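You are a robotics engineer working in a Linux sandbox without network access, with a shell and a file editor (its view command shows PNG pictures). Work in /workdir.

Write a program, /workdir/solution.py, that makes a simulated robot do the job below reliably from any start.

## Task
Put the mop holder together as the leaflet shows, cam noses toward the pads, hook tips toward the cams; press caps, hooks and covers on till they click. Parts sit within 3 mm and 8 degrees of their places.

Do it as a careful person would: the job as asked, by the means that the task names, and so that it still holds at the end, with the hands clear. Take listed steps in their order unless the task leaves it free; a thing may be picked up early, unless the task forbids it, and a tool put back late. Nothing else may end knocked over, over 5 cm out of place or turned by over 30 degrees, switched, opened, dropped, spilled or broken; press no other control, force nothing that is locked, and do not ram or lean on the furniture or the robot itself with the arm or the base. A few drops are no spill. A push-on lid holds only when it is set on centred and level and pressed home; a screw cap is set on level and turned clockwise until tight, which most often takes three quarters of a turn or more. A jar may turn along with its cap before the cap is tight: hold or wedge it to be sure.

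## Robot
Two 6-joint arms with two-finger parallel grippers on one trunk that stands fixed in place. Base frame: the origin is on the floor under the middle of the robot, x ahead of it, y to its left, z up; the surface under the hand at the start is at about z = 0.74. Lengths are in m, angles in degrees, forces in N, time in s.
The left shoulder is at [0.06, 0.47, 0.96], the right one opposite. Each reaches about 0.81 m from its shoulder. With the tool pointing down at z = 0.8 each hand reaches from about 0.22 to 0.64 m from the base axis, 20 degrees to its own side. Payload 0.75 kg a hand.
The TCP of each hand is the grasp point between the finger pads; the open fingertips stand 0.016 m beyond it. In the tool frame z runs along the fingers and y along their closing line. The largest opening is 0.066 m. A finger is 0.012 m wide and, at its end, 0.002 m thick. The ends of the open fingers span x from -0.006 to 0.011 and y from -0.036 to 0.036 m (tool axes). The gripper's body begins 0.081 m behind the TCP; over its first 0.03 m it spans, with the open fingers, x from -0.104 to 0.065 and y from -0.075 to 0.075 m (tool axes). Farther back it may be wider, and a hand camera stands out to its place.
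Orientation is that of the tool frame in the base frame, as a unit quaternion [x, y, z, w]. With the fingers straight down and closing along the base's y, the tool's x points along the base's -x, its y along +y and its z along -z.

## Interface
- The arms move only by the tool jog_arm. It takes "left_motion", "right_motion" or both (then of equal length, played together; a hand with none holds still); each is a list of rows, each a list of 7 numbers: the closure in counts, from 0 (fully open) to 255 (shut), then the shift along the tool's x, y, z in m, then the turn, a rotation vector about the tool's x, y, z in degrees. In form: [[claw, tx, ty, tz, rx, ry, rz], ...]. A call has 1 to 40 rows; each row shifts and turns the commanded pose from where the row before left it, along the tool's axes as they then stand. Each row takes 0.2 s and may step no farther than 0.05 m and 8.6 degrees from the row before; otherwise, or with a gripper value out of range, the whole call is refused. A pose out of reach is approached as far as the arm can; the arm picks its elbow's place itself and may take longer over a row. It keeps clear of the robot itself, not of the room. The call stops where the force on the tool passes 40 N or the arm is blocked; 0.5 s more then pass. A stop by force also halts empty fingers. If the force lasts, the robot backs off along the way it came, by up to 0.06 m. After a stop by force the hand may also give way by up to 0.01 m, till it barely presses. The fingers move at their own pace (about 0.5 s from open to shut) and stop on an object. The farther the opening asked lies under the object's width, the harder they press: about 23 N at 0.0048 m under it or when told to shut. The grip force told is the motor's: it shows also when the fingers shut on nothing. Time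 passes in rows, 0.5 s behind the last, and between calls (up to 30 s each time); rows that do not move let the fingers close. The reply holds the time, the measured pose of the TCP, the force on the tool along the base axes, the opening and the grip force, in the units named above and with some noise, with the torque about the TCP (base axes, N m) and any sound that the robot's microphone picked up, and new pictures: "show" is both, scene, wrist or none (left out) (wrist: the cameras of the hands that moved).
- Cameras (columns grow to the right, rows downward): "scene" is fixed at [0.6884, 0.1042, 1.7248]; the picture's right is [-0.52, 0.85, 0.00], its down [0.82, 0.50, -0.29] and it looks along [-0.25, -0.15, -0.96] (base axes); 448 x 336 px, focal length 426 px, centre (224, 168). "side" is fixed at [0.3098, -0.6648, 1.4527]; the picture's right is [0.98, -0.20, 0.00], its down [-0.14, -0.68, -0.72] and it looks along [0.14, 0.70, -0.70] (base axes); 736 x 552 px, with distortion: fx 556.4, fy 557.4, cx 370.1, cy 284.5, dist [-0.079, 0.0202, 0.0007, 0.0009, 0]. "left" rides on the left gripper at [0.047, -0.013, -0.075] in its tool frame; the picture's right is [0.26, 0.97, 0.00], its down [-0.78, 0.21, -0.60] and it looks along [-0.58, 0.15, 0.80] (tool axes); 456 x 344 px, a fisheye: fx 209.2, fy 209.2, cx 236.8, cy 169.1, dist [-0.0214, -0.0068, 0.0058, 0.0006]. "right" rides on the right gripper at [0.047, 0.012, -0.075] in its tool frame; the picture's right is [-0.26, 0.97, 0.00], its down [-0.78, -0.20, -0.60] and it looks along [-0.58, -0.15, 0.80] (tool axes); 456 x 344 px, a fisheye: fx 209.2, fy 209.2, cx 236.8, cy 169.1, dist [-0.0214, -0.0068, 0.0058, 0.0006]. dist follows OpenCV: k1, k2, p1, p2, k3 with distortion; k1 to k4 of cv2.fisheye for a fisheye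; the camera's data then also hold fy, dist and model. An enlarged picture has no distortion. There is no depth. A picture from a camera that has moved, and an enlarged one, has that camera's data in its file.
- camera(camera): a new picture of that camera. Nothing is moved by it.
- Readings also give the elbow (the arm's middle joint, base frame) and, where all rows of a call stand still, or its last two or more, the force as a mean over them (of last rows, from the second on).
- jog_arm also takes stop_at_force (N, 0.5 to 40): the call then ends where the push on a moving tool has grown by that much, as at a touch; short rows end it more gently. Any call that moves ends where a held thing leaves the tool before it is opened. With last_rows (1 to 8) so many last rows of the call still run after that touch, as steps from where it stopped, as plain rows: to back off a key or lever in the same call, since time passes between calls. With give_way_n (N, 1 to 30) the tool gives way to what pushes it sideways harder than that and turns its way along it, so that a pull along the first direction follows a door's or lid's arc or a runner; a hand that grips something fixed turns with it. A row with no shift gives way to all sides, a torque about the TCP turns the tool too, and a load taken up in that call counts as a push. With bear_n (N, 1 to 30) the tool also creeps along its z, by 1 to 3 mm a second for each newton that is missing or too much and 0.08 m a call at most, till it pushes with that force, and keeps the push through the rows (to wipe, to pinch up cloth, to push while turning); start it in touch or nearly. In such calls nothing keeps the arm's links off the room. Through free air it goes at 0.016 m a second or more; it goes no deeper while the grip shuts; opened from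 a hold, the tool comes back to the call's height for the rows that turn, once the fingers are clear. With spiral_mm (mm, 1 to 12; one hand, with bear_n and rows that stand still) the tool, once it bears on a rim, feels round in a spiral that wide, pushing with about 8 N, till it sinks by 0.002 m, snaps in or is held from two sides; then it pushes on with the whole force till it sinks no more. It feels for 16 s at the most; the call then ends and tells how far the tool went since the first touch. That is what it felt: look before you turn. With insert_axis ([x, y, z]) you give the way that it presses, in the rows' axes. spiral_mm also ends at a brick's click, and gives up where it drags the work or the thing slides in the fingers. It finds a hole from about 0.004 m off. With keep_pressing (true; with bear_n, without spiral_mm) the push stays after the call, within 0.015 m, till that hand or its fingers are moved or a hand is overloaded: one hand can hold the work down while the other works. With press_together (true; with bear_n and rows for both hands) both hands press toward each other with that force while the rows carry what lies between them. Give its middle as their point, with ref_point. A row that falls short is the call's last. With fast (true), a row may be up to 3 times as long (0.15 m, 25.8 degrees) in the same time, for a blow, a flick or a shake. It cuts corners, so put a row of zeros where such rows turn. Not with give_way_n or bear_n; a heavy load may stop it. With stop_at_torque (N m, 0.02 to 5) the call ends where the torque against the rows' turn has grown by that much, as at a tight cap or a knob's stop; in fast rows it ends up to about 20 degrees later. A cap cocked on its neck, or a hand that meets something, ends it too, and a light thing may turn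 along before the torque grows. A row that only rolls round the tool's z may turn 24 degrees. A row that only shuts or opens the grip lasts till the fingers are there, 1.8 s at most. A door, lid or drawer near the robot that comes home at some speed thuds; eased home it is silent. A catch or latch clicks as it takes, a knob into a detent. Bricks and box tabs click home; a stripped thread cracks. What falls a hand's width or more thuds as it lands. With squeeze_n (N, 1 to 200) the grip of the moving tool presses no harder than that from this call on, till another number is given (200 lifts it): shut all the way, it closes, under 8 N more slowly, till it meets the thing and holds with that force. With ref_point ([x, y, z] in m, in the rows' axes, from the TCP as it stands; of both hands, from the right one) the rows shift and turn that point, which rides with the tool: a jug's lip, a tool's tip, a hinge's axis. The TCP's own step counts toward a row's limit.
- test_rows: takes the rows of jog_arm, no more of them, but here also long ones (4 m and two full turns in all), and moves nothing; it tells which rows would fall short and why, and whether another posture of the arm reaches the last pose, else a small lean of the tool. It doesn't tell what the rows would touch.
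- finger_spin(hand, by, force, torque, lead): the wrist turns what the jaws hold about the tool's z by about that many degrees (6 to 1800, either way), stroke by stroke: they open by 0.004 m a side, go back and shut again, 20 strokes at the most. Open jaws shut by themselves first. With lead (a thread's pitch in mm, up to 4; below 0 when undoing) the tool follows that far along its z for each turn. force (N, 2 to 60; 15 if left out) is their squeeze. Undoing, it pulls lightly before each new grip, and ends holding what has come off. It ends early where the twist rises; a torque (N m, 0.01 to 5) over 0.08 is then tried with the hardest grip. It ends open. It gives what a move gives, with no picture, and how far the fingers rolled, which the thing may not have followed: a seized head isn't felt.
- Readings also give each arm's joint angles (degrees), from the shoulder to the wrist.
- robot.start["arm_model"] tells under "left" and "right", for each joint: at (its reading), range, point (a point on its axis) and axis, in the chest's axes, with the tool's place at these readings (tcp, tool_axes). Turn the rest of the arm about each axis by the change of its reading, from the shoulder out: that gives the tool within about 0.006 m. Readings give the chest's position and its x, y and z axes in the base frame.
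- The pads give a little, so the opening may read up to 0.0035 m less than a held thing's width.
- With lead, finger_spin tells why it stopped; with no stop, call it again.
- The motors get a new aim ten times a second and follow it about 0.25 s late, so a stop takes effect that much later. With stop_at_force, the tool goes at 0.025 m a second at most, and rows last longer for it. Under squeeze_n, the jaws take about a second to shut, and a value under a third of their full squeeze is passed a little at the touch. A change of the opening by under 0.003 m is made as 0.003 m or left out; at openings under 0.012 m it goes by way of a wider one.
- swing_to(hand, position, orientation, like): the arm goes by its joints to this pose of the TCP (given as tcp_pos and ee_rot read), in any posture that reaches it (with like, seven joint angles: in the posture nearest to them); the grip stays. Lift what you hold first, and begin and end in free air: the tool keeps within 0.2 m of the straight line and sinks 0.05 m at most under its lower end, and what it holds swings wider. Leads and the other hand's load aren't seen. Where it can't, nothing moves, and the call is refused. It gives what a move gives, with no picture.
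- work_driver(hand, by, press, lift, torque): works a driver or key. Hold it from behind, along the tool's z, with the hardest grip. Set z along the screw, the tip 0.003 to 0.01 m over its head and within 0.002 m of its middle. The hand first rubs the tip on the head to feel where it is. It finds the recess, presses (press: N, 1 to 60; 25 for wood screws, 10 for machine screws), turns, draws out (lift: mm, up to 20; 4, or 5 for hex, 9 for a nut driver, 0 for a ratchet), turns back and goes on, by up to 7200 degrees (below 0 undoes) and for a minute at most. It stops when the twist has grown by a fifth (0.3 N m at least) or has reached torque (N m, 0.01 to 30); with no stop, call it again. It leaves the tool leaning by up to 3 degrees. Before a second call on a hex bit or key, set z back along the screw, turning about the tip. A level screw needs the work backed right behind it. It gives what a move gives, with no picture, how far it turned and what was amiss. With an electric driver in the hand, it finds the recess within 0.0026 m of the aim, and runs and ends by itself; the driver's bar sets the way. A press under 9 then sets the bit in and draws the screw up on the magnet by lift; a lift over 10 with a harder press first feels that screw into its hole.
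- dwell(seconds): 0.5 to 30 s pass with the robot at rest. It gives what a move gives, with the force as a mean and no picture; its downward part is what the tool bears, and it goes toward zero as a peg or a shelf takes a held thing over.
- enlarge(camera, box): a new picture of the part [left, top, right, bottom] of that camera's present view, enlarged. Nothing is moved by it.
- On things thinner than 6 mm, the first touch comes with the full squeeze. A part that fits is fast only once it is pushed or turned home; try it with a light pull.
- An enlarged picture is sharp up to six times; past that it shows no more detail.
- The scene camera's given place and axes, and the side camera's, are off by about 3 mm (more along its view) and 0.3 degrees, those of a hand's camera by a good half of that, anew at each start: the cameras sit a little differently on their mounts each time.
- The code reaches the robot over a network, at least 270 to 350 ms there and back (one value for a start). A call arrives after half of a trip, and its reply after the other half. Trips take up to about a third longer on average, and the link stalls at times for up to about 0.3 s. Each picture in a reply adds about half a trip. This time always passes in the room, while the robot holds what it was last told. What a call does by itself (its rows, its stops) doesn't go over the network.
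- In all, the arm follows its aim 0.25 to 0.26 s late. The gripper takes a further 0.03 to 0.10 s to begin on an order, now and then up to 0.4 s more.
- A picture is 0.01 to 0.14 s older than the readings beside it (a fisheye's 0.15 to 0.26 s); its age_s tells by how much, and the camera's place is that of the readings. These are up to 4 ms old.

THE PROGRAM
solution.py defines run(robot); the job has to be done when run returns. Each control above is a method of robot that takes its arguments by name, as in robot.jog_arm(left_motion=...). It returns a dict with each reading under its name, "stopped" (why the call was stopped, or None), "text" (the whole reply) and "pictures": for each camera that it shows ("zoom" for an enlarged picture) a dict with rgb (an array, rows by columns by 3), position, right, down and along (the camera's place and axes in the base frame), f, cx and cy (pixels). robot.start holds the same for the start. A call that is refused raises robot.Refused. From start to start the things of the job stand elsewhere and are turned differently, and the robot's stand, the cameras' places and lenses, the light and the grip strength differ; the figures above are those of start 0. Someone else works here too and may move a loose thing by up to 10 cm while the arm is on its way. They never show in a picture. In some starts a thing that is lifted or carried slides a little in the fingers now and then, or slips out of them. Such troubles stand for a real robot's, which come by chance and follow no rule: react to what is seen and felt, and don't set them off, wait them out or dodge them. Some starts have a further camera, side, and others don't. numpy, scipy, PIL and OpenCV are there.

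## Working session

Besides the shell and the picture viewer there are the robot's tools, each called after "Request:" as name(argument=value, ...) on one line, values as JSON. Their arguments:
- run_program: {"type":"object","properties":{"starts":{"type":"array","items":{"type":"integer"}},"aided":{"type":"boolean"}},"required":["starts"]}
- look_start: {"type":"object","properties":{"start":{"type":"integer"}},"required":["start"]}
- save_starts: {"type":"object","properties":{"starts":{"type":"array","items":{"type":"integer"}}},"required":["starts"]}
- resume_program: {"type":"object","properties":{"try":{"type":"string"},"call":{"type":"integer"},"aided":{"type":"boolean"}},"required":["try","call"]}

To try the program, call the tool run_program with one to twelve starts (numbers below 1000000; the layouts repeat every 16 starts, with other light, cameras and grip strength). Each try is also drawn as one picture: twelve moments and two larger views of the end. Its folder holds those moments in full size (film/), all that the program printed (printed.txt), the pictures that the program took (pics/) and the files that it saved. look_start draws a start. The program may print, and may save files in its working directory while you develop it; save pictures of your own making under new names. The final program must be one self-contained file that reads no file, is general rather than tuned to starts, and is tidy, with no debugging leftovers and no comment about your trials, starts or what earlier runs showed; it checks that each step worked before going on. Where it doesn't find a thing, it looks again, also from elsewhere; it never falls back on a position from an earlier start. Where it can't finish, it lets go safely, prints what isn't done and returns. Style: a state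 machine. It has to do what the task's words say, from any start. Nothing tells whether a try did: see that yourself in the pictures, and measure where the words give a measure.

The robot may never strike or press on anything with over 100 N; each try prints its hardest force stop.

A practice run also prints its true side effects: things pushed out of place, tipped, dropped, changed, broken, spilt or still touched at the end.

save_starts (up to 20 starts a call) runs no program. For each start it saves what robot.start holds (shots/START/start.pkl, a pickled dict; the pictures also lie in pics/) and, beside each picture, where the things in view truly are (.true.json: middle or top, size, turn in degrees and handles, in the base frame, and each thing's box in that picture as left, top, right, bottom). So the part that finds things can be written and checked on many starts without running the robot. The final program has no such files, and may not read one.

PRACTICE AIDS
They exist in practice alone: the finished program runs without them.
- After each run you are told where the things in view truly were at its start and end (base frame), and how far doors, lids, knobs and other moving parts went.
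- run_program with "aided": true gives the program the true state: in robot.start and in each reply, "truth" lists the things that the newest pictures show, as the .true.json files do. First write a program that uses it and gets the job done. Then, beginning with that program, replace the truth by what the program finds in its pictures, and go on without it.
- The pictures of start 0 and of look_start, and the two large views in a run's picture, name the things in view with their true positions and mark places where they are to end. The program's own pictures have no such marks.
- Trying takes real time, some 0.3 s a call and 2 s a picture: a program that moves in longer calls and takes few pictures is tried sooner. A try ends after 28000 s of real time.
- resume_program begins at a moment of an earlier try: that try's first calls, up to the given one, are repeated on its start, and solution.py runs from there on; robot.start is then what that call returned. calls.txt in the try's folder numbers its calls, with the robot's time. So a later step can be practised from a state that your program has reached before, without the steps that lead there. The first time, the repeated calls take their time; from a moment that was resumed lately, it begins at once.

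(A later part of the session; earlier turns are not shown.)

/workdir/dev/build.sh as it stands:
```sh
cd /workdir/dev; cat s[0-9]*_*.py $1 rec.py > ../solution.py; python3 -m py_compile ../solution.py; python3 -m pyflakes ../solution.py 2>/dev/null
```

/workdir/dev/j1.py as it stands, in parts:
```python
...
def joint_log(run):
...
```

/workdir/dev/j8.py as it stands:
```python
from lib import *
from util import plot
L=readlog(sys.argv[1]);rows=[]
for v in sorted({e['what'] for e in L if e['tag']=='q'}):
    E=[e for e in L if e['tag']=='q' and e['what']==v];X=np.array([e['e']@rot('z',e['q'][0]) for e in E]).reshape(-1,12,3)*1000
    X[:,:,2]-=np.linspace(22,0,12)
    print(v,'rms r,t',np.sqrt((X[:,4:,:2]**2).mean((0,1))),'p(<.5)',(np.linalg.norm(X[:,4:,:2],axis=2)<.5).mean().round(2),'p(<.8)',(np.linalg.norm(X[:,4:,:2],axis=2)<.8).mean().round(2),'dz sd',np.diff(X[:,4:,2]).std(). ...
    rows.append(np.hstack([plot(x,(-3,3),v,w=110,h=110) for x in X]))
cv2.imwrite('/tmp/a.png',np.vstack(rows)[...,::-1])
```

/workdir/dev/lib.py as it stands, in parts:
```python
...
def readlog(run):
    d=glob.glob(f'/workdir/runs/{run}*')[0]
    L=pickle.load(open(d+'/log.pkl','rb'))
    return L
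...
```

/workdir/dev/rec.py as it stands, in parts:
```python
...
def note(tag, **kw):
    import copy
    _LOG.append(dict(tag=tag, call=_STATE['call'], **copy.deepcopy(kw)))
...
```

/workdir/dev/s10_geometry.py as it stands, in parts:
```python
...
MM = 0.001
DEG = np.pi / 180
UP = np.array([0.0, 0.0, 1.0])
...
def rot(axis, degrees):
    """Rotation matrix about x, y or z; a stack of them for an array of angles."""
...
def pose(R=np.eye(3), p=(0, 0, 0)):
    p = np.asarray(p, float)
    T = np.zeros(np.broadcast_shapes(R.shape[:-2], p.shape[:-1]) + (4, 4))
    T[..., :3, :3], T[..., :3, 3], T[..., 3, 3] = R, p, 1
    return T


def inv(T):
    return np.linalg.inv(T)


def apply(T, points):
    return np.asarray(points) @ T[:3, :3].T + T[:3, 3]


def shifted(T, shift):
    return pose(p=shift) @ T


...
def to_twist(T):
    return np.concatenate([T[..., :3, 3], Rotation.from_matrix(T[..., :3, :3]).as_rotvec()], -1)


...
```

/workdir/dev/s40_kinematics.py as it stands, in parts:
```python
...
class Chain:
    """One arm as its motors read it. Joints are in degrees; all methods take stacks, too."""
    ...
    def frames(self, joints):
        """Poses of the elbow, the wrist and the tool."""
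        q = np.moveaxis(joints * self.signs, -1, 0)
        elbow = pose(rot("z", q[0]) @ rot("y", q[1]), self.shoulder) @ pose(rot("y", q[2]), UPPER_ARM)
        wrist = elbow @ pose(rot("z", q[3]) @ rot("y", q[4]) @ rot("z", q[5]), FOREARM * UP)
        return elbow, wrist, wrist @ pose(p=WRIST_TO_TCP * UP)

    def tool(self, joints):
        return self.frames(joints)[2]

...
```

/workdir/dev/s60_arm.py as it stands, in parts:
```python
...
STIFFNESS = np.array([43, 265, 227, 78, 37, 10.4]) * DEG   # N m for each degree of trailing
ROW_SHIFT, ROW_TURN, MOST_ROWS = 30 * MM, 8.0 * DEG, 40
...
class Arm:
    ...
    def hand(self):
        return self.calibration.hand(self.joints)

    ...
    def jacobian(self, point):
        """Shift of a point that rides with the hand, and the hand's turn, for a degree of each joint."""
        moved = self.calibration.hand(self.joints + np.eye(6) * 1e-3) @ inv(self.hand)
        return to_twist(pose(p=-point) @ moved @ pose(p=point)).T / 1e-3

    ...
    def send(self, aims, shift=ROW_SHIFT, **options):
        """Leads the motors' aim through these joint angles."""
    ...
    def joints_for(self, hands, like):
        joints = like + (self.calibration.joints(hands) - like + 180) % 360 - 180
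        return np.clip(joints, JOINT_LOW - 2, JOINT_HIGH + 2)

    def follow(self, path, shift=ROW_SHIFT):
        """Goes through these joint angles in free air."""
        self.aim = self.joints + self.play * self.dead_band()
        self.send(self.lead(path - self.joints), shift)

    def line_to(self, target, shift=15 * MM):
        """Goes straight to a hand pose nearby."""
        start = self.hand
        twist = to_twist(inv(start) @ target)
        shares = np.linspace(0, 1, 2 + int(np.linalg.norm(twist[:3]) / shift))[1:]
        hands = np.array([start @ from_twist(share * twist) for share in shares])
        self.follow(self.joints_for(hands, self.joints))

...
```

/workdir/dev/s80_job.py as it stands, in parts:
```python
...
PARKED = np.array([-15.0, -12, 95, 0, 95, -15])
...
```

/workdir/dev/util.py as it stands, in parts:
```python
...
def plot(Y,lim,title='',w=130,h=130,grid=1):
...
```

View /tmp/a.png

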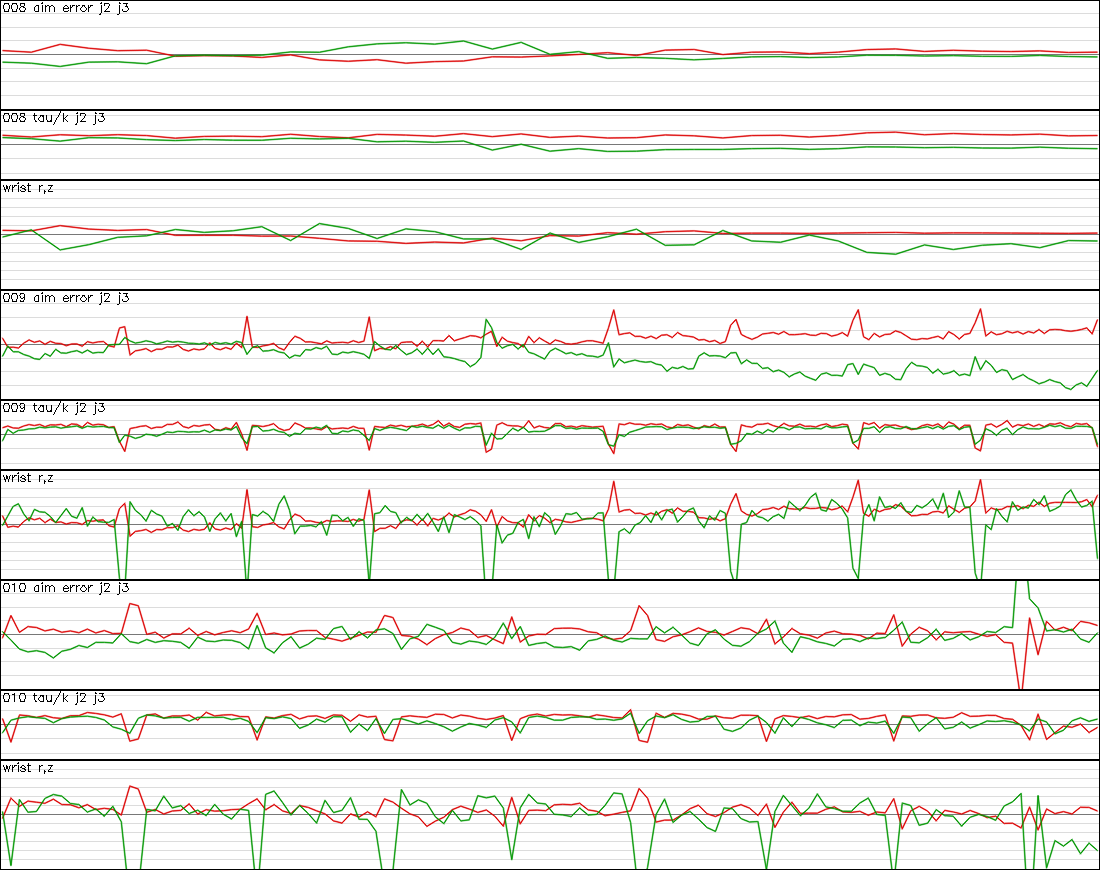

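```bash
cd /workdir/dev && cat > e10.py <<'EOF'

def run(robot):
    arm=Arm(robot,'right');Arm(robot,'left').line_to(Arm(robot,'left').chain.tool(PARKED),ROW_SHIFT)
    Q=[[35,36,60,5,78,-60.],[40,56,42,-8,62,20],[25,22,88,10,72,100],[48,58,36,0,50,-10]]
    V=dict(E=(0.3,0.3,0.8),F=(0.55,0.5,0.8),G=(0.4,0.4,0.5))
    for n,q in enumerate(np.array(Q)):
      for variant in 'EFG'*2:
        pitch,roll,gain=V[variant]
        T=arm.chain.tool(q);T[2,3]=0.845
        w=rot('z',q[0])@[roll,pitch,0]*DEG
        def at(h,k): return pose(Rotation.from_rotvec(-k*w).as_matrix()@T[:3,:3],T[:3,3]+h*UP)
        arm.line_to(shifted(at(0.07,18),(0.02*np.random.randn(),0.02*np.random.randn(),0)),ROW_SHIFT);arm.line_to(at(0.05,18),ROW_SHIFT)
        arm.line_to(at(0.024,12))
        tip=np.array([0,0,0.025]);goal=apply(T,tip)
        for i in range(12):
            p=apply(arm.hand,tip);e=goal-p;J=arm.jacobian(p)
            d=np.linalg.solve(J,np.r_[gain*e[:2],-0.002,w])
            q0=arm.joints
            arm.send([arm.aim+d])
            note('q',what=variant,n=n,i=i,q=arm.joints,dq=arm.joints-q0,d=d,e=apply(arm.hand,tip)-goal)
EOF
sh build.sh e10.py
```

```text
(no output)
```

Request:
run_program(starts=[32], aided=true)

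```text
start 32: the program ran to its end; ended at 436 s after 361 calls; force stops 0; side effects: none; picture: runs/011_start32/film.png
truly, at the start (base frame, m): grip cam middle [0.485, 0.183, 0.761], turned -45.0 degrees; grip pad middle [0.59, -0.184, 0.763], turned -173.0 degrees; grip cam middle [0.401, 0.224, 0.761], turned -130.0 degrees; grip pad middle [0.596, -0.283, 0.763], turned 92.0 degrees; grip cam middle [0.467, 0.245, 0.761], turned 149.0 degrees; grip pad middle [0.407, -0.172, 0.763], turned 36.0 degrees; cam cap middle [0.557, 0.243, 0.756], turned -50.0 degrees; cam cap middle [0.62, 0.232, 0.756], turned -45.0 degrees; cam cap middle [0.587, 0.059, 0.756], turned -146.0 degrees; tool hook middle [0.42, -0.235, 0.782], turned -90.0 degrees; tool hook middle [0.42, -0.295, 0.782], turned -90.0 degrees; tool hook middle [0.42, -0.355, 0.782], turned -90.0 degrees; screw cover middle [0.379, 0.32, 0.756], turned 97.0 degrees; screw cover middle [0.369, -0.245, 0.756], turned 12.0 degrees; mop holder work board middle [0.485, -0.055, 0.751], turned -90.0 degrees; holder rail middle [0.515, -0.055, 0.769], turned -90.0 degrees
truly, at the end (base frame, m): grip cam middle [0.485, 0.183, 0.761], turned -45.0 degrees; grip pad middle [0.59, -0.184, 0.763], turned -173.0 degrees; grip cam middle [0.401, 0.224, 0.761], turned -130.0 degrees; grip pad middle [0.596, -0.283, 0.763], turned 92.0 degrees; grip cam middle [0.467, 0.245, 0.761], turned 149.0 degrees; grip pad middle [0.407, -0.172, 0.763], turned 36.0 degrees; cam cap middle [0.557, 0.243, 0.756], turned -50.0 degrees; cam cap middle [0.62, 0.232, 0.756], turned -45.0 degrees; cam cap middle [0.587, 0.059, 0.756], turned -146.0 degrees; tool hook middle [0.42, -0.235, 0.782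], turned -90.0 degrees; tool hook middle [0.42, -0.295, 0.782], turned -90.0 degrees; tool hook middle [0.42, -0.355, 0.782], turned -90.0 degrees; screw cover middle [0.379, 0.32, 0.756], turned 97.0 degrees; screw cover middle [0.369, -0.245, 0.756], turned 12.0 degrees; holder rail middle [0.515, -0.055, 0.769], turned -90.0 degrees; mop holder work board middle [0.485, -0.055, 0.751], turned -90.0 degrees
```

```bash
cd /workdir/dev && python3 j8.py 011; cat ../runs/011*/printed.txt | head
```

```text
E rms r,t [0.58 0.44] p(<.5) 0.53 p(<.8) 0.72 dz sd 0.96
F rms r,t [0.74 0.78] p(<.5) 0.3 p(<.8) 0.56 dz sd 0.65
G rms r,t [0.53 0.48] p(<.5) 0.39 p(<.8) 0.73 dz sd 0.6
```

View /tmp/a.png

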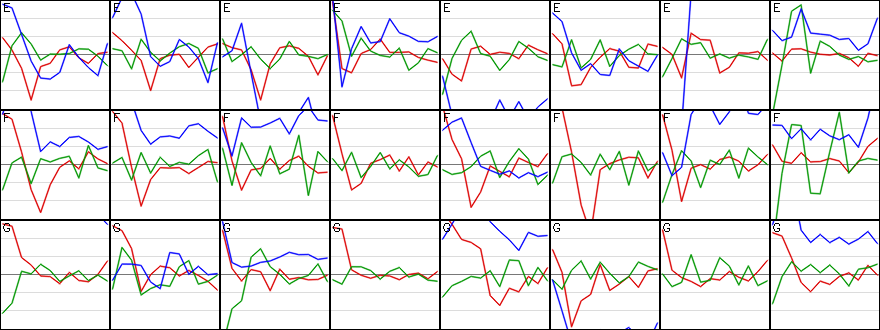

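```bash
cd /workdir/dev && cat > e10.py <<'EOF'

def run(robot):
    arm=Arm(robot,'right');Arm(robot,'left').line_to(Arm(robot,'left').chain.tool(PARKED),ROW_SHIFT)
    Q=[[35,36,60,5,78,-60.],[40,56,42,-8,62,20],[25,22,88,10,72,100],[48,58,36,0,50,-10]]
    V=dict(I=(0.2,1),J=(0,1),L=(0.3,3),M=(0,3))
    for n,q in enumerate(np.array(Q)):
      for variant in 'IJLM'*2:
        roll,rows=V[variant];N=8
        T=arm.chain.tool(q);T[2,3]=0.84
        tip=np.array([0,0,0.025]);goal=apply(T,tip)
        arm.line_to(shifted(T,(0.02*np.random.randn(),0.02*np.random.randn(),0.07)),ROW_SHIFT);arm.line_to(shifted(T,0.03*UP),ROW_SHIFT)
        J=arm.jacobian(apply(arm.hand,tip))
        sway=np.linalg.solve(J,np.r_[0,0,0,rot('z',q[0])@[0,1,0]*DEG]);sway*=min(0.5,0.55/abs(sway[2]))
        sway+=np.linalg.solve(J,np.r_[0,0,0,rot('z',q[0])@[roll,0,0]*DEG])
        left=np.r_[N+4,np.arange(N,-1,-1)]
        path=arm.joints_for(pose(p=np.outer(left,UP)*0.002)@T,arm.joints)-np.outer(left,sway)
        arm.follow(path[:2])
        for i in range(N):
            p=apply(arm.hand,tip);e=goal+left[i+1]*0.002*UP-p;J=arm.jacobian(p)
            if roll: d=np.linalg.solve(J,np.r_[0.6*e,0,0,0])
            else:
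                d=np.linalg.solve(J,np.r_[0.7*e,0,0,0]);t=J[:3,0]*d[0];d=np.linalg.solve(J,np.r_[0.7*e-t,0,0,0]);d[3]+=J[:3,3]@t/(J[:3,3]@J[:3,3])
            d=d+path[i+2]-path[i+1];q0=arm.joints
            arm.send([arm.aim+d*(k+1)/rows for k in range(rows)])
            note('q',what=variant,n=n,i=i,q=arm.joints,dq=arm.joints-q0,d=d,e=apply(arm.hand,tip)-goal)
EOF
sh build.sh e10.py; sed -i 's/reshape(-1,12,3)/reshape(-1,8,3)/; s/linspace(22,0,12)/linspace(14,0,8)/; s/4:/3:/g' j8.py
```

```text
(no output)
```

Request:
run_program(starts=[32], aided=true)

```text
start 32: the program ran to its end; ended at 488 s after 353 calls; force stops 0; side effects: none; picture: runs/012_start32/film.png
truly, at the start (base frame, m): grip cam middle [0.485, 0.183, 0.761], turned -45.0 degrees; grip pad middle [0.59, -0.184, 0.763], turned -173.0 degrees; grip cam middle [0.401, 0.224, 0.761], turned -130.0 degrees; grip pad middle [0.596, -0.283, 0.763], turned 92.0 degrees; grip cam middle [0.467, 0.245, 0.761], turned 149.0 degrees; grip pad middle [0.407, -0.172, 0.763], turned 36.0 degrees; cam cap middle [0.557, 0.243, 0.756], turned -50.0 degrees; cam cap middle [0.62, 0.232, 0.756], turned -45.0 degrees; cam cap middle [0.587, 0.059, 0.756], turned -146.0 degrees; tool hook middle [0.42, -0.235, 0.782], turned -90.0 degrees; tool hook middle [0.42, -0.295, 0.782], turned -90.0 degrees; tool hook middle [0.42, -0.355, 0.782], turned -90.0 degrees; screw cover middle [0.379, 0.32, 0.756], turned 97.0 degrees; screw cover middle [0.369, -0.245, 0.756], turned 12.0 degrees; mop holder work board middle [0.485, -0.055, 0.751], turned -90.0 degrees; holder rail middle [0.515, -0.055, 0.769], turned -90.0 degrees
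truly, at the end (base frame, m): grip cam middle [0.485, 0.183, 0.761], turned -45.0 degrees; grip pad middle [0.59, -0.184, 0.763], turned -173.0 degrees; grip cam middle [0.401, 0.224, 0.761], turned -130.0 degrees; grip pad middle [0.596, -0.283, 0.763], turned 92.0 degrees; grip cam middle [0.467, 0.245, 0.761], turned 149.0 degrees; grip pad middle [0.407, -0.172, 0.763], turned 36.0 degrees; cam cap middle [0.557, 0.243, 0.756], turned -50.0 degrees; cam cap middle [0.62, 0.232, 0.756], turned -45.0 degrees; cam cap middle [0.587, 0.059, 0.756], turned -146.0 degrees; tool hook middle [0.42, -0.235, 0.782], turned -90.0 degrees; tool hook middle [0.42, -0.295, 0.782], turned -90.0 degrees; tool hook middle [0.42, -0.355, 0.782], turned -90.0 degrees; screw cover middle [0.379, 0.32, 0.756], turned 97.0 degrees; screw cover middle [0.369, -0.245, 0.756], turned 12.0 degrees; holder rail middle [0.515, -0.055, 0.769], turned -90.0 degrees; mop holder work board middle [0.485, -0.055, 0.751], turned -90.0 degrees
```

```bash
cd /workdir/dev && python3 j8.py 012; cat ../runs/012*/printed.txt | head
```

```text
I rms r,t [0.58 0.58] p(<.5) 0.32 p(<.8) 0.68 dz sd 1.5
J rms r,t [0.81 0.45] p(<.5) 0.42 p(<.8) 0.7 dz sd 2.09
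L rms r,t [0.59 0.52] p(<.5) 0.3 p(<.8) 0.65 dz sd 0.95
M rms r,t [0.57 0.42] p(<.5) 0.4 p(<.8) 0.68 dz sd 1.67
```

View /tmp/a.png

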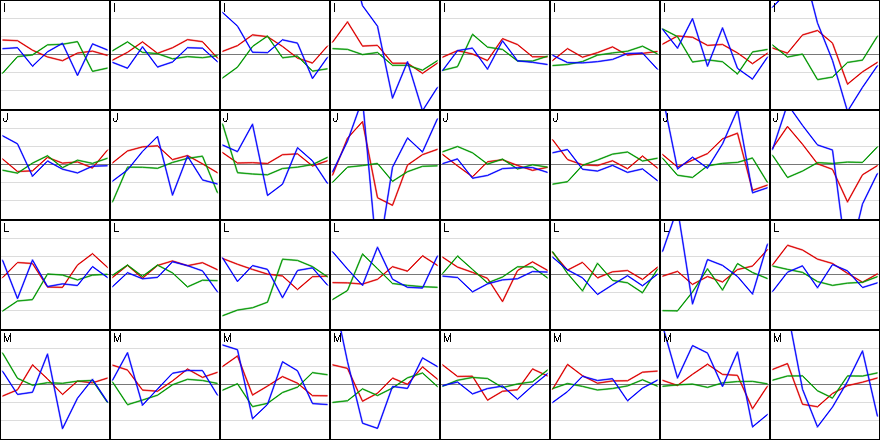

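```bash
cd /workdir/dev && cat > j9.py <<'EOF'
from lib import *
from util import plot
L=readlog('011');calls={e['call']:e for e in L if e['tag']=='call'}
ch=Chain('right',np.array([0.06,-0.47,0.96]))
E=[e for e in L if e['tag']=='q' and e['what'] in 'FG'];ims=[];ims2=[];A=[]
for k in range(16):
  X=[]
  for e in E[k*12:k*12+12]:
    a=ch.tool(e['q']);b=ch.tool(e['q']-e['dq']+e['d']);R=rot('z',e['q'][0])
    X.append(np.r_[(a[:3,3]-b[:3,3])@R*1000,to_twist(a@inv(b))[3:]@R/DEG])
  X=np.array(X)[4:];A.append(X);C=np.cumsum(np.vstack([np.zeros(6),X]),0)
  ims.append(plot(C[:,3:],(-1,1),'rot',w=70,h=120,grid=.25));ims2.append(plot(C[:,:3],(-2,2),'pos',w=70,h=120,grid=.5))
A=np.array(A);print(A.std((0,1)));print([(np.mean(A[:,1:,i]*A[:,:-1,i])/np.mean(A[:,:,i]**2)).round(2) for i in range(6)]);print(np.corrcoef(A.reshape(-1,6).T))
cv2.imwrite('/tmp/a.png',np.vstack([np.hstack(ims),np.hstack(ims2)])[...,::-1])
EOF
python3 j9.py
```

```text
[0.57 0.7  0.69 0.18 0.23 0.13]
[np.float64(-0.11), np.float64(-0.37), np.float64(-0.17), np.float64(-0.45), np.float64(-0.53), np.float64(-0.21)]
[[ 1.    0.1   0.42 -0.05 -0.08 -0.09]
 [ 0.1   1.   -0.12 -0.05  0.05  0.14]
 [ 0.42 -0.12  1.   -0.07 -0.45 -0.02]
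 [-0.05 -0.05 -0.07  1.    0.   -0.09]
 [-0.08  0.05 -0.45  0.    1.    0.04]
 [-0.09  0.14 -0.02 -0.09  0.04  1.  ]]
```

View /tmp/a.png

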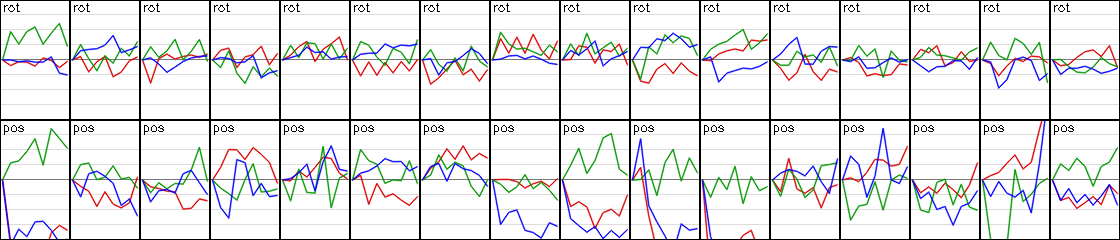

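```bash
cd /workdir/dev && cat > e11.py <<'EOF'

def run(robot):
    arm=Arm(robot,'right');Arm(robot,'left').line_to(Arm(robot,'left').chain.tool(PARKED),ROW_SHIFT)
    q=np.array([40,50,46,-8,66,20.])
    arm.send([q-[0,5,0,0,0,0]])
    J=arm.jacobian(arm.hand[:3,3])
    dirs=dict(j6=np.eye(6)[5]*0.1,j5=np.eye(6)[4]*0.07,j2=np.eye(6)[1]*0.05,pitch=np.linalg.solve(J,np.r_[0,0,0,rot('z',40)@[0,0.07,0]*DEG]),radial=np.linalg.solve(J,np.r_[rot('z',40)@[0.25*MM,0,0],0,0,0]))
    for tag,d in dirs.items():
      for rep in range(2):
        arm.send([q-d*50]);arm.send([q])
        for i in range(30):
            arm.send([q+d*(i+1)])
            note('q',what=tag,rep=rep,e=arm.joints-arm.aim,q=arm.joints-q)
EOF
sh build.sh e11.py
cat > j8b.py <<'EOF'
from lib import *
from util import plot
L=readlog(sys.argv[1]);rows=[]
for rep in range(2):
    ims=[]
    for v in ['j6','j5','j2','pitch','radial']:
        E=np.array([e['e'] for e in L if e['tag']=='q' and e['what']==v and e['rep']==rep])
        ims.append(plot(E,(-1.3,1.3),v,w=220,h=200,grid=.25))
    rows.append(np.hstack(ims))
cv2.imwrite('/tmp/a.png',np.vstack(rows)[...,::-1])
EOF
```

```text
(no output)
```

Request:
run_program(starts=[32], aided=true)

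```text
start 32: the program ran to its end; ended at 357 s after 322 calls; force stops 0; side effects: none; picture: runs/013_start32/film.png
truly, at the start (base frame, m): grip cam middle [0.485, 0.183, 0.761], turned -45.0 degrees; grip pad middle [0.59, -0.184, 0.763], turned -173.0 degrees; grip cam middle [0.401, 0.224, 0.761], turned -130.0 degrees; grip pad middle [0.596, -0.283, 0.763], turned 92.0 degrees; grip cam middle [0.467, 0.245, 0.761], turned 149.0 degrees; grip pad middle [0.407, -0.172, 0.763], turned 36.0 degrees; cam cap middle [0.557, 0.243, 0.756], turned -50.0 degrees; cam cap middle [0.62, 0.232, 0.756], turned -45.0 degrees; cam cap middle [0.587, 0.059, 0.756], turned -146.0 degrees; tool hook middle [0.42, -0.235, 0.782], turned -90.0 degrees; tool hook middle [0.42, -0.295, 0.782], turned -90.0 degrees; tool hook middle [0.42, -0.355, 0.782], turned -90.0 degrees; screw cover middle [0.379, 0.32, 0.756], turned 97.0 degrees; screw cover middle [0.369, -0.245, 0.756], turned 12.0 degrees; mop holder work board middle [0.485, -0.055, 0.751], turned -90.0 degrees; holder rail middle [0.515, -0.055, 0.769], turned -90.0 degrees
truly, at the end (base frame, m): grip cam middle [0.485, 0.183, 0.761], turned -45.0 degrees; grip pad middle [0.59, -0.184, 0.763], turned -173.0 degrees; grip cam middle [0.401, 0.224, 0.761], turned -130.0 degrees; grip pad middle [0.596, -0.283, 0.763], turned 92.0 degrees; grip cam middle [0.467, 0.245, 0.761], turned 149.0 degrees; grip pad middle [0.407, -0.172, 0.763], turned 36.0 degrees; cam cap middle [0.557, 0.243, 0.756], turned -50.0 degrees; cam cap middle [0.62, 0.232, 0.756], turned -45.0 degrees; cam cap middle [0.587, 0.059, 0.756], turned -146.0 degrees; tool hook middle [0.42, -0.235, 0.782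], turned -90.0 degrees; tool hook middle [0.42, -0.295, 0.782], turned -90.0 degrees; tool hook middle [0.42, -0.355, 0.782], turned -90.0 degrees; screw cover middle [0.379, 0.32, 0.756], turned 97.0 degrees; screw cover middle [0.369, -0.245, 0.756], turned 12.0 degrees; holder rail middle [0.515, -0.055, 0.769], turned -90.0 degrees; mop holder work board middle [0.485, -0.055, 0.751], turned -90.0 degrees
```

```bash
cd /workdir/dev && python3 j8b.py 013; cat ../runs/013*/printed.txt | head
```

```text
(no output)
```

View /tmp/a.png

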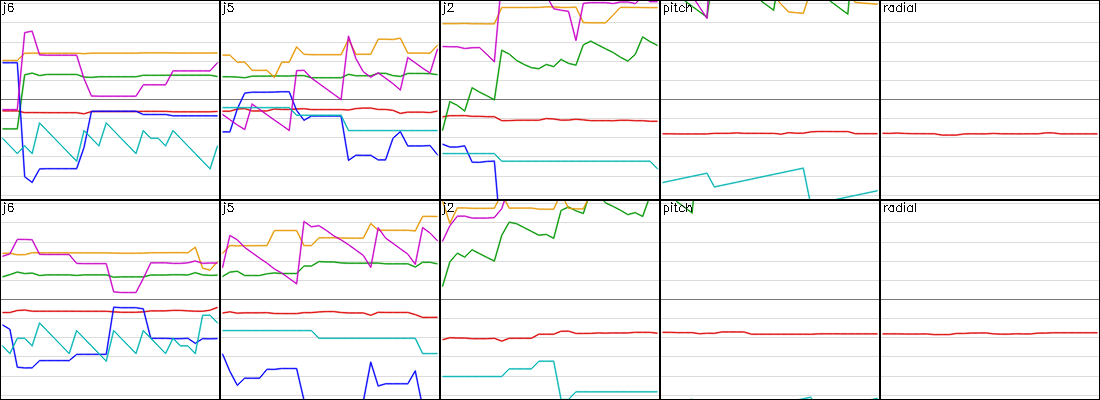

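```bash
cd /workdir/dev && cat > j8c.py <<'EOF'
from j1 import *
from util import plot
ch=Chain('right',np.array([0.06,-0.47,0.96]))
D=joint_log('013')['right']
X=np.array([np.r_[(ch.tool(r['q'])[:3,3]-ch.tool(r['qc'])[:3,3])*1000,to_twist(ch.tool(r['q'])@inv(ch.tool(r['qc'])))[3:]/DEG] for r in D])
cv2.imwrite('/tmp/a.png',np.vstack([plot(X[:,:3],(-10,10),'pos',w=1200,h=150,grid=2),plot(X[:,3:],(-5,5),'rot',w=1200,h=400,grid=.5)])[...,::-1])
EOF
python3 j8c.py; sed -n '5,8p;70,73p' ../runs/013*/calls.txt | cut -c1-260
```

```text
5 10.2 s jog_arm
6 11.2 s jog_arm
7 12.4 s jog_arm
8 13.5 s jog_arm
70 81.3 s jog_arm
71 82.3 s jog_arm
72 83.4 s jog_arm
73 84.5 s jog_arm
```

View /tmp/a.png

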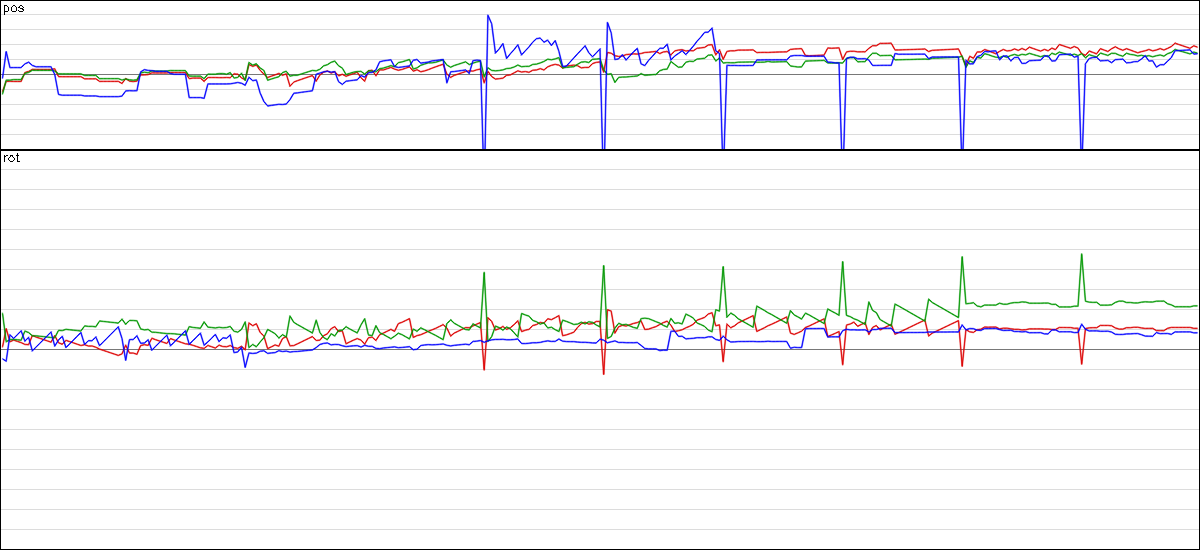

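```bash
cd /workdir/dev && cat > j8d.py <<'EOF'
from j1 import *
ch=Chain('right',np.array([0.06,-0.47,0.96]))
D=joint_log('013')['right']
def aim(r):
    w=ch.frames(r['q'])[1][:3,3];J=(ch.frames(r['q']+np.eye(6)*1e-3)[1][:,:3,3]-w).T/1e-3
    t=-(J.T@r['W'][:3])/DEG/STIFFNESS;t[0]=0;return r['q']+t
for a,b in zip(D,D[1:]):
    if (197<=b['call']<=258 or b['call']<=36) and np.abs(b['q']-a['q']).max()>0.06:
        print(b['call'],'dq',b['q']-a['q'],'drot',to_twist(ch.tool(aim(b))@inv(ch.tool(aim(a))))[3:]/DEG,'dp',(ch.tool(b['q'])-ch.tool(a['q']))[:3,3]*1000,'err',to_twist(ch.tool(aim(b))@inv(ch.tool(b['qc'])))[3:]/DEG)
EOF
python3 j8d.py
```

```text
3 dq [ 0.09  4.76 -0.   -0.17 -0.59 -4.8 ] drot [-4.48  2.54  4.65] dp [ -1.6   -0.63 -51.43] err [ 0.32  0.47 -0.28]
4 dq [-0.    0.24 -0.08  0.    0.    4.3 ] drot [ 1.21  0.61 -4.06] dp [-0.   -0.   -2.16] err [-0.03  0.55  0.38]
5 dq [ 0.01  0.   -0.01  0.   -0.01  0.2 ] drot [ 0.12 -0.04 -0.18] dp [-0.01  0.08  0.01] err [0.05 0.5  0.29]
8 dq [-0.02  0.71 -1.49  0.09  1.01  0.2 ] drot [ 0.09  0.12 -0.35] dp [1.2  0.83 0.5 ] err [0.12 0.5  0.22]
9 dq [ 0.    0.02 -0.07  0.    0.02  0.  ] drot [ 0.01 -0.   -0.  ] dp [0.14 0.13 0.21] err [0.09 0.48 0.32]
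10 dq [-0.   -0.03  0.18 -0.   -0.31  0.5 ] drot [ 0.05  0.19 -0.43] dp [ 0.28  0.29 -0.43] err [ 0.11  0.66 -0.02]
16 dq [-0.01 -0.03  0.28 -0.01 -0.31  0.5 ] drot [ 0.09  0.13 -0.45] dp [ 0.08 -0.1  -1.03] err [0.11 0.61 0.1 ]
17 dq [ 0.03 -0.    0.47  0.01 -0.23  0.  ] drot [-0.05  0.07  0.06] dp [-1.05 -0.37 -2.69] err [0.04 0.67 0.25]
19 dq [0.  0.  0.  0.  0.  0.4] drot [ 0.25 -0.11 -0.38] dp [0. 0. 0.] err [0.31 0.44 0.06]
24 dq [ 0.    0.02 -0.04  0.    0.15  0.4 ] drot [ 0.11  0.07 -0.39] dp [-0.28 -0.21 -0.1 ] err [0.22 0.49 0.14]
26 dq [0.  0.  0.  0.  0.  0.1] drot [ 0.05 -0.01 -0.09] dp [0. 0. 0.] err [0.14 0.54 0.23]
28 dq [-0.01  0.   -0.02 -0.    0.18  0.3 ] drot [ 0.03  0.11 -0.31] dp [-0.35 -0.43 -0.09] err [0.14 0.58 0.11]
34 dq [ 0.   -0.02 -0.    0.    0.11  0.4 ] drot [ 0.02  0.17 -0.39] dp [-0.27 -0.19  0.08] err [-0.04  0.71  0.29]
35 dq [-0.   -0.   -0.08 -0.1  -0.08 -7.4 ] drot [-2.38 -0.77  7.02] dp [0.65 0.14 0.69] err [ 0.03  0.75 -0.26]
36 dq [-0.01  0.03 -0.09  0.1   0.19  4.4 ] drot [ 1.58  0.33 -4.21] dp [-0.33 -0.11  0.03] err [0.07 0.57 0.26]
197 dq [ 0.    0.26 -0.53 -0.    0.48  0.  ] drot [-0.26  0.3  -0.05] dp [ 0.07 -0.02 -0.03] err [0.48 1.02 0.2 ]
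199 dq [-0.   -0.01  0.03  0.   -0.06  0.  ] drot [-0.04  0.05  0.01] dp [ 0.09  0.07 -0.02] err [0.63 0.85 0.21]
204 dq [ 0.01  0.74 -1.7   0.1   1.68 -0.2 ] drot [-0.52  0.68 -0.  ] dp [-0.35 -0.05  0.74] err [0.33 1.26 0.21]
213 dq [-0.01  0.68 -1.51 -0.1   1.4   0.  ] drot [-0.49  0.42 -0.17] dp [ 0.3  -0.59  0.48] err [0.35 1.07 0.04]
214 dq [ 0.02 -0.01  0.   -0.09  0.01  0.  ] drot [-0.07 -0.06  0.02] dp [ 0.04 -0.09  0.09] err [0.32 0.96 0.07]
217 dq [ 0.02 -0.   -0.01  0.3   0.08 -0.5 ] drot [ 0.22 -0.01  0.47] dp [-0.93  0.76 -0.1 ] err [0.51 0.99 0.53]
223 dq [-0.03  1.11 -2.08 -0.11  1.62  0.  ] drot [-0.57  0.51 -0.21] dp [ 0.93 -0.35 -0.8 ] err [0.25 1.13 0.32]
224 dq [ 0.   -0.03  0.06 -0.   -0.03  0.  ] drot [ 0.05 -0.07  0.  ] dp [-0.06 -0.05 -0.02] err [0.35 1.01 0.33]
227 dq [ -0.02  -4.59  12.71  -0.1  -12.09   1.2 ] drot [ 3.15 -3.2   0.23] dp [ -2.3   -0.08 -16.29] err [-0.13  1.92  0.49]
228 dq [ 0.03  1.96 -7.37  0.11  7.19 -0.8 ] drot [-1.59  1.53 -0.05] dp [ 2.19  1.06 16.96] err [0.63 0.85 0.52]
229 dq [ 0.    0.07 -0.18  0.    0.14  0.  ] drot [-0.07  0.09 -0.01] dp [0.09 0.07 0.16] err [0.61 0.89 0.5 ]
231 dq [-0.   -0.02  0.06 -0.1   0.07  0.  ] drot [-0.18  0.05 -0.  ] dp [-0.08 -0.56 -0.21] err [0.52 0.83 0.5 ]
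234 dq [-0.01  1.13 -2.27  0.2   1.82 -0.2 ] drot [-0.35  0.62 -0.04] dp [ 0.44  0.65 -0.18] err [0.33 1.28 0.45]
235 dq [ 0.01 -0.04  0.26 -0.   -0.43  0.  ] drot [-0.06  0.07  0.05] dp [ 0.35  0.45 -0.73] err [0.31 1.3  0.51]
237 dq [ 0.02  0.01 -0.   -0.19 -0.01  0.  ] drot [-0.01 -0.29  0.03] dp [ 0.3  -0.32  0.01] err [0.49 0.78 0.54]
241 dq [-0.03  0.38 -1.17  0.19  1.44 -0.1 ] drot [-0.25  0.54 -0.11] dp [-0.92 -0.61  1.57] err [0.29 1.28 0.43]
250 dq [ 0.    0.89 -1.73  0.1   1.58 -0.2 ] drot [-0.34  0.47  0.02] dp [-0.35 -0.05 -0.61] err [0.33 1.3  0.45]
251 dq [ 0.    0.02 -0.08  0.    0.02  0.  ] drot [-0.09  0.11 -0.  ] dp [0.13 0.13 0.21] err [0.29 1.35 0.45]
```

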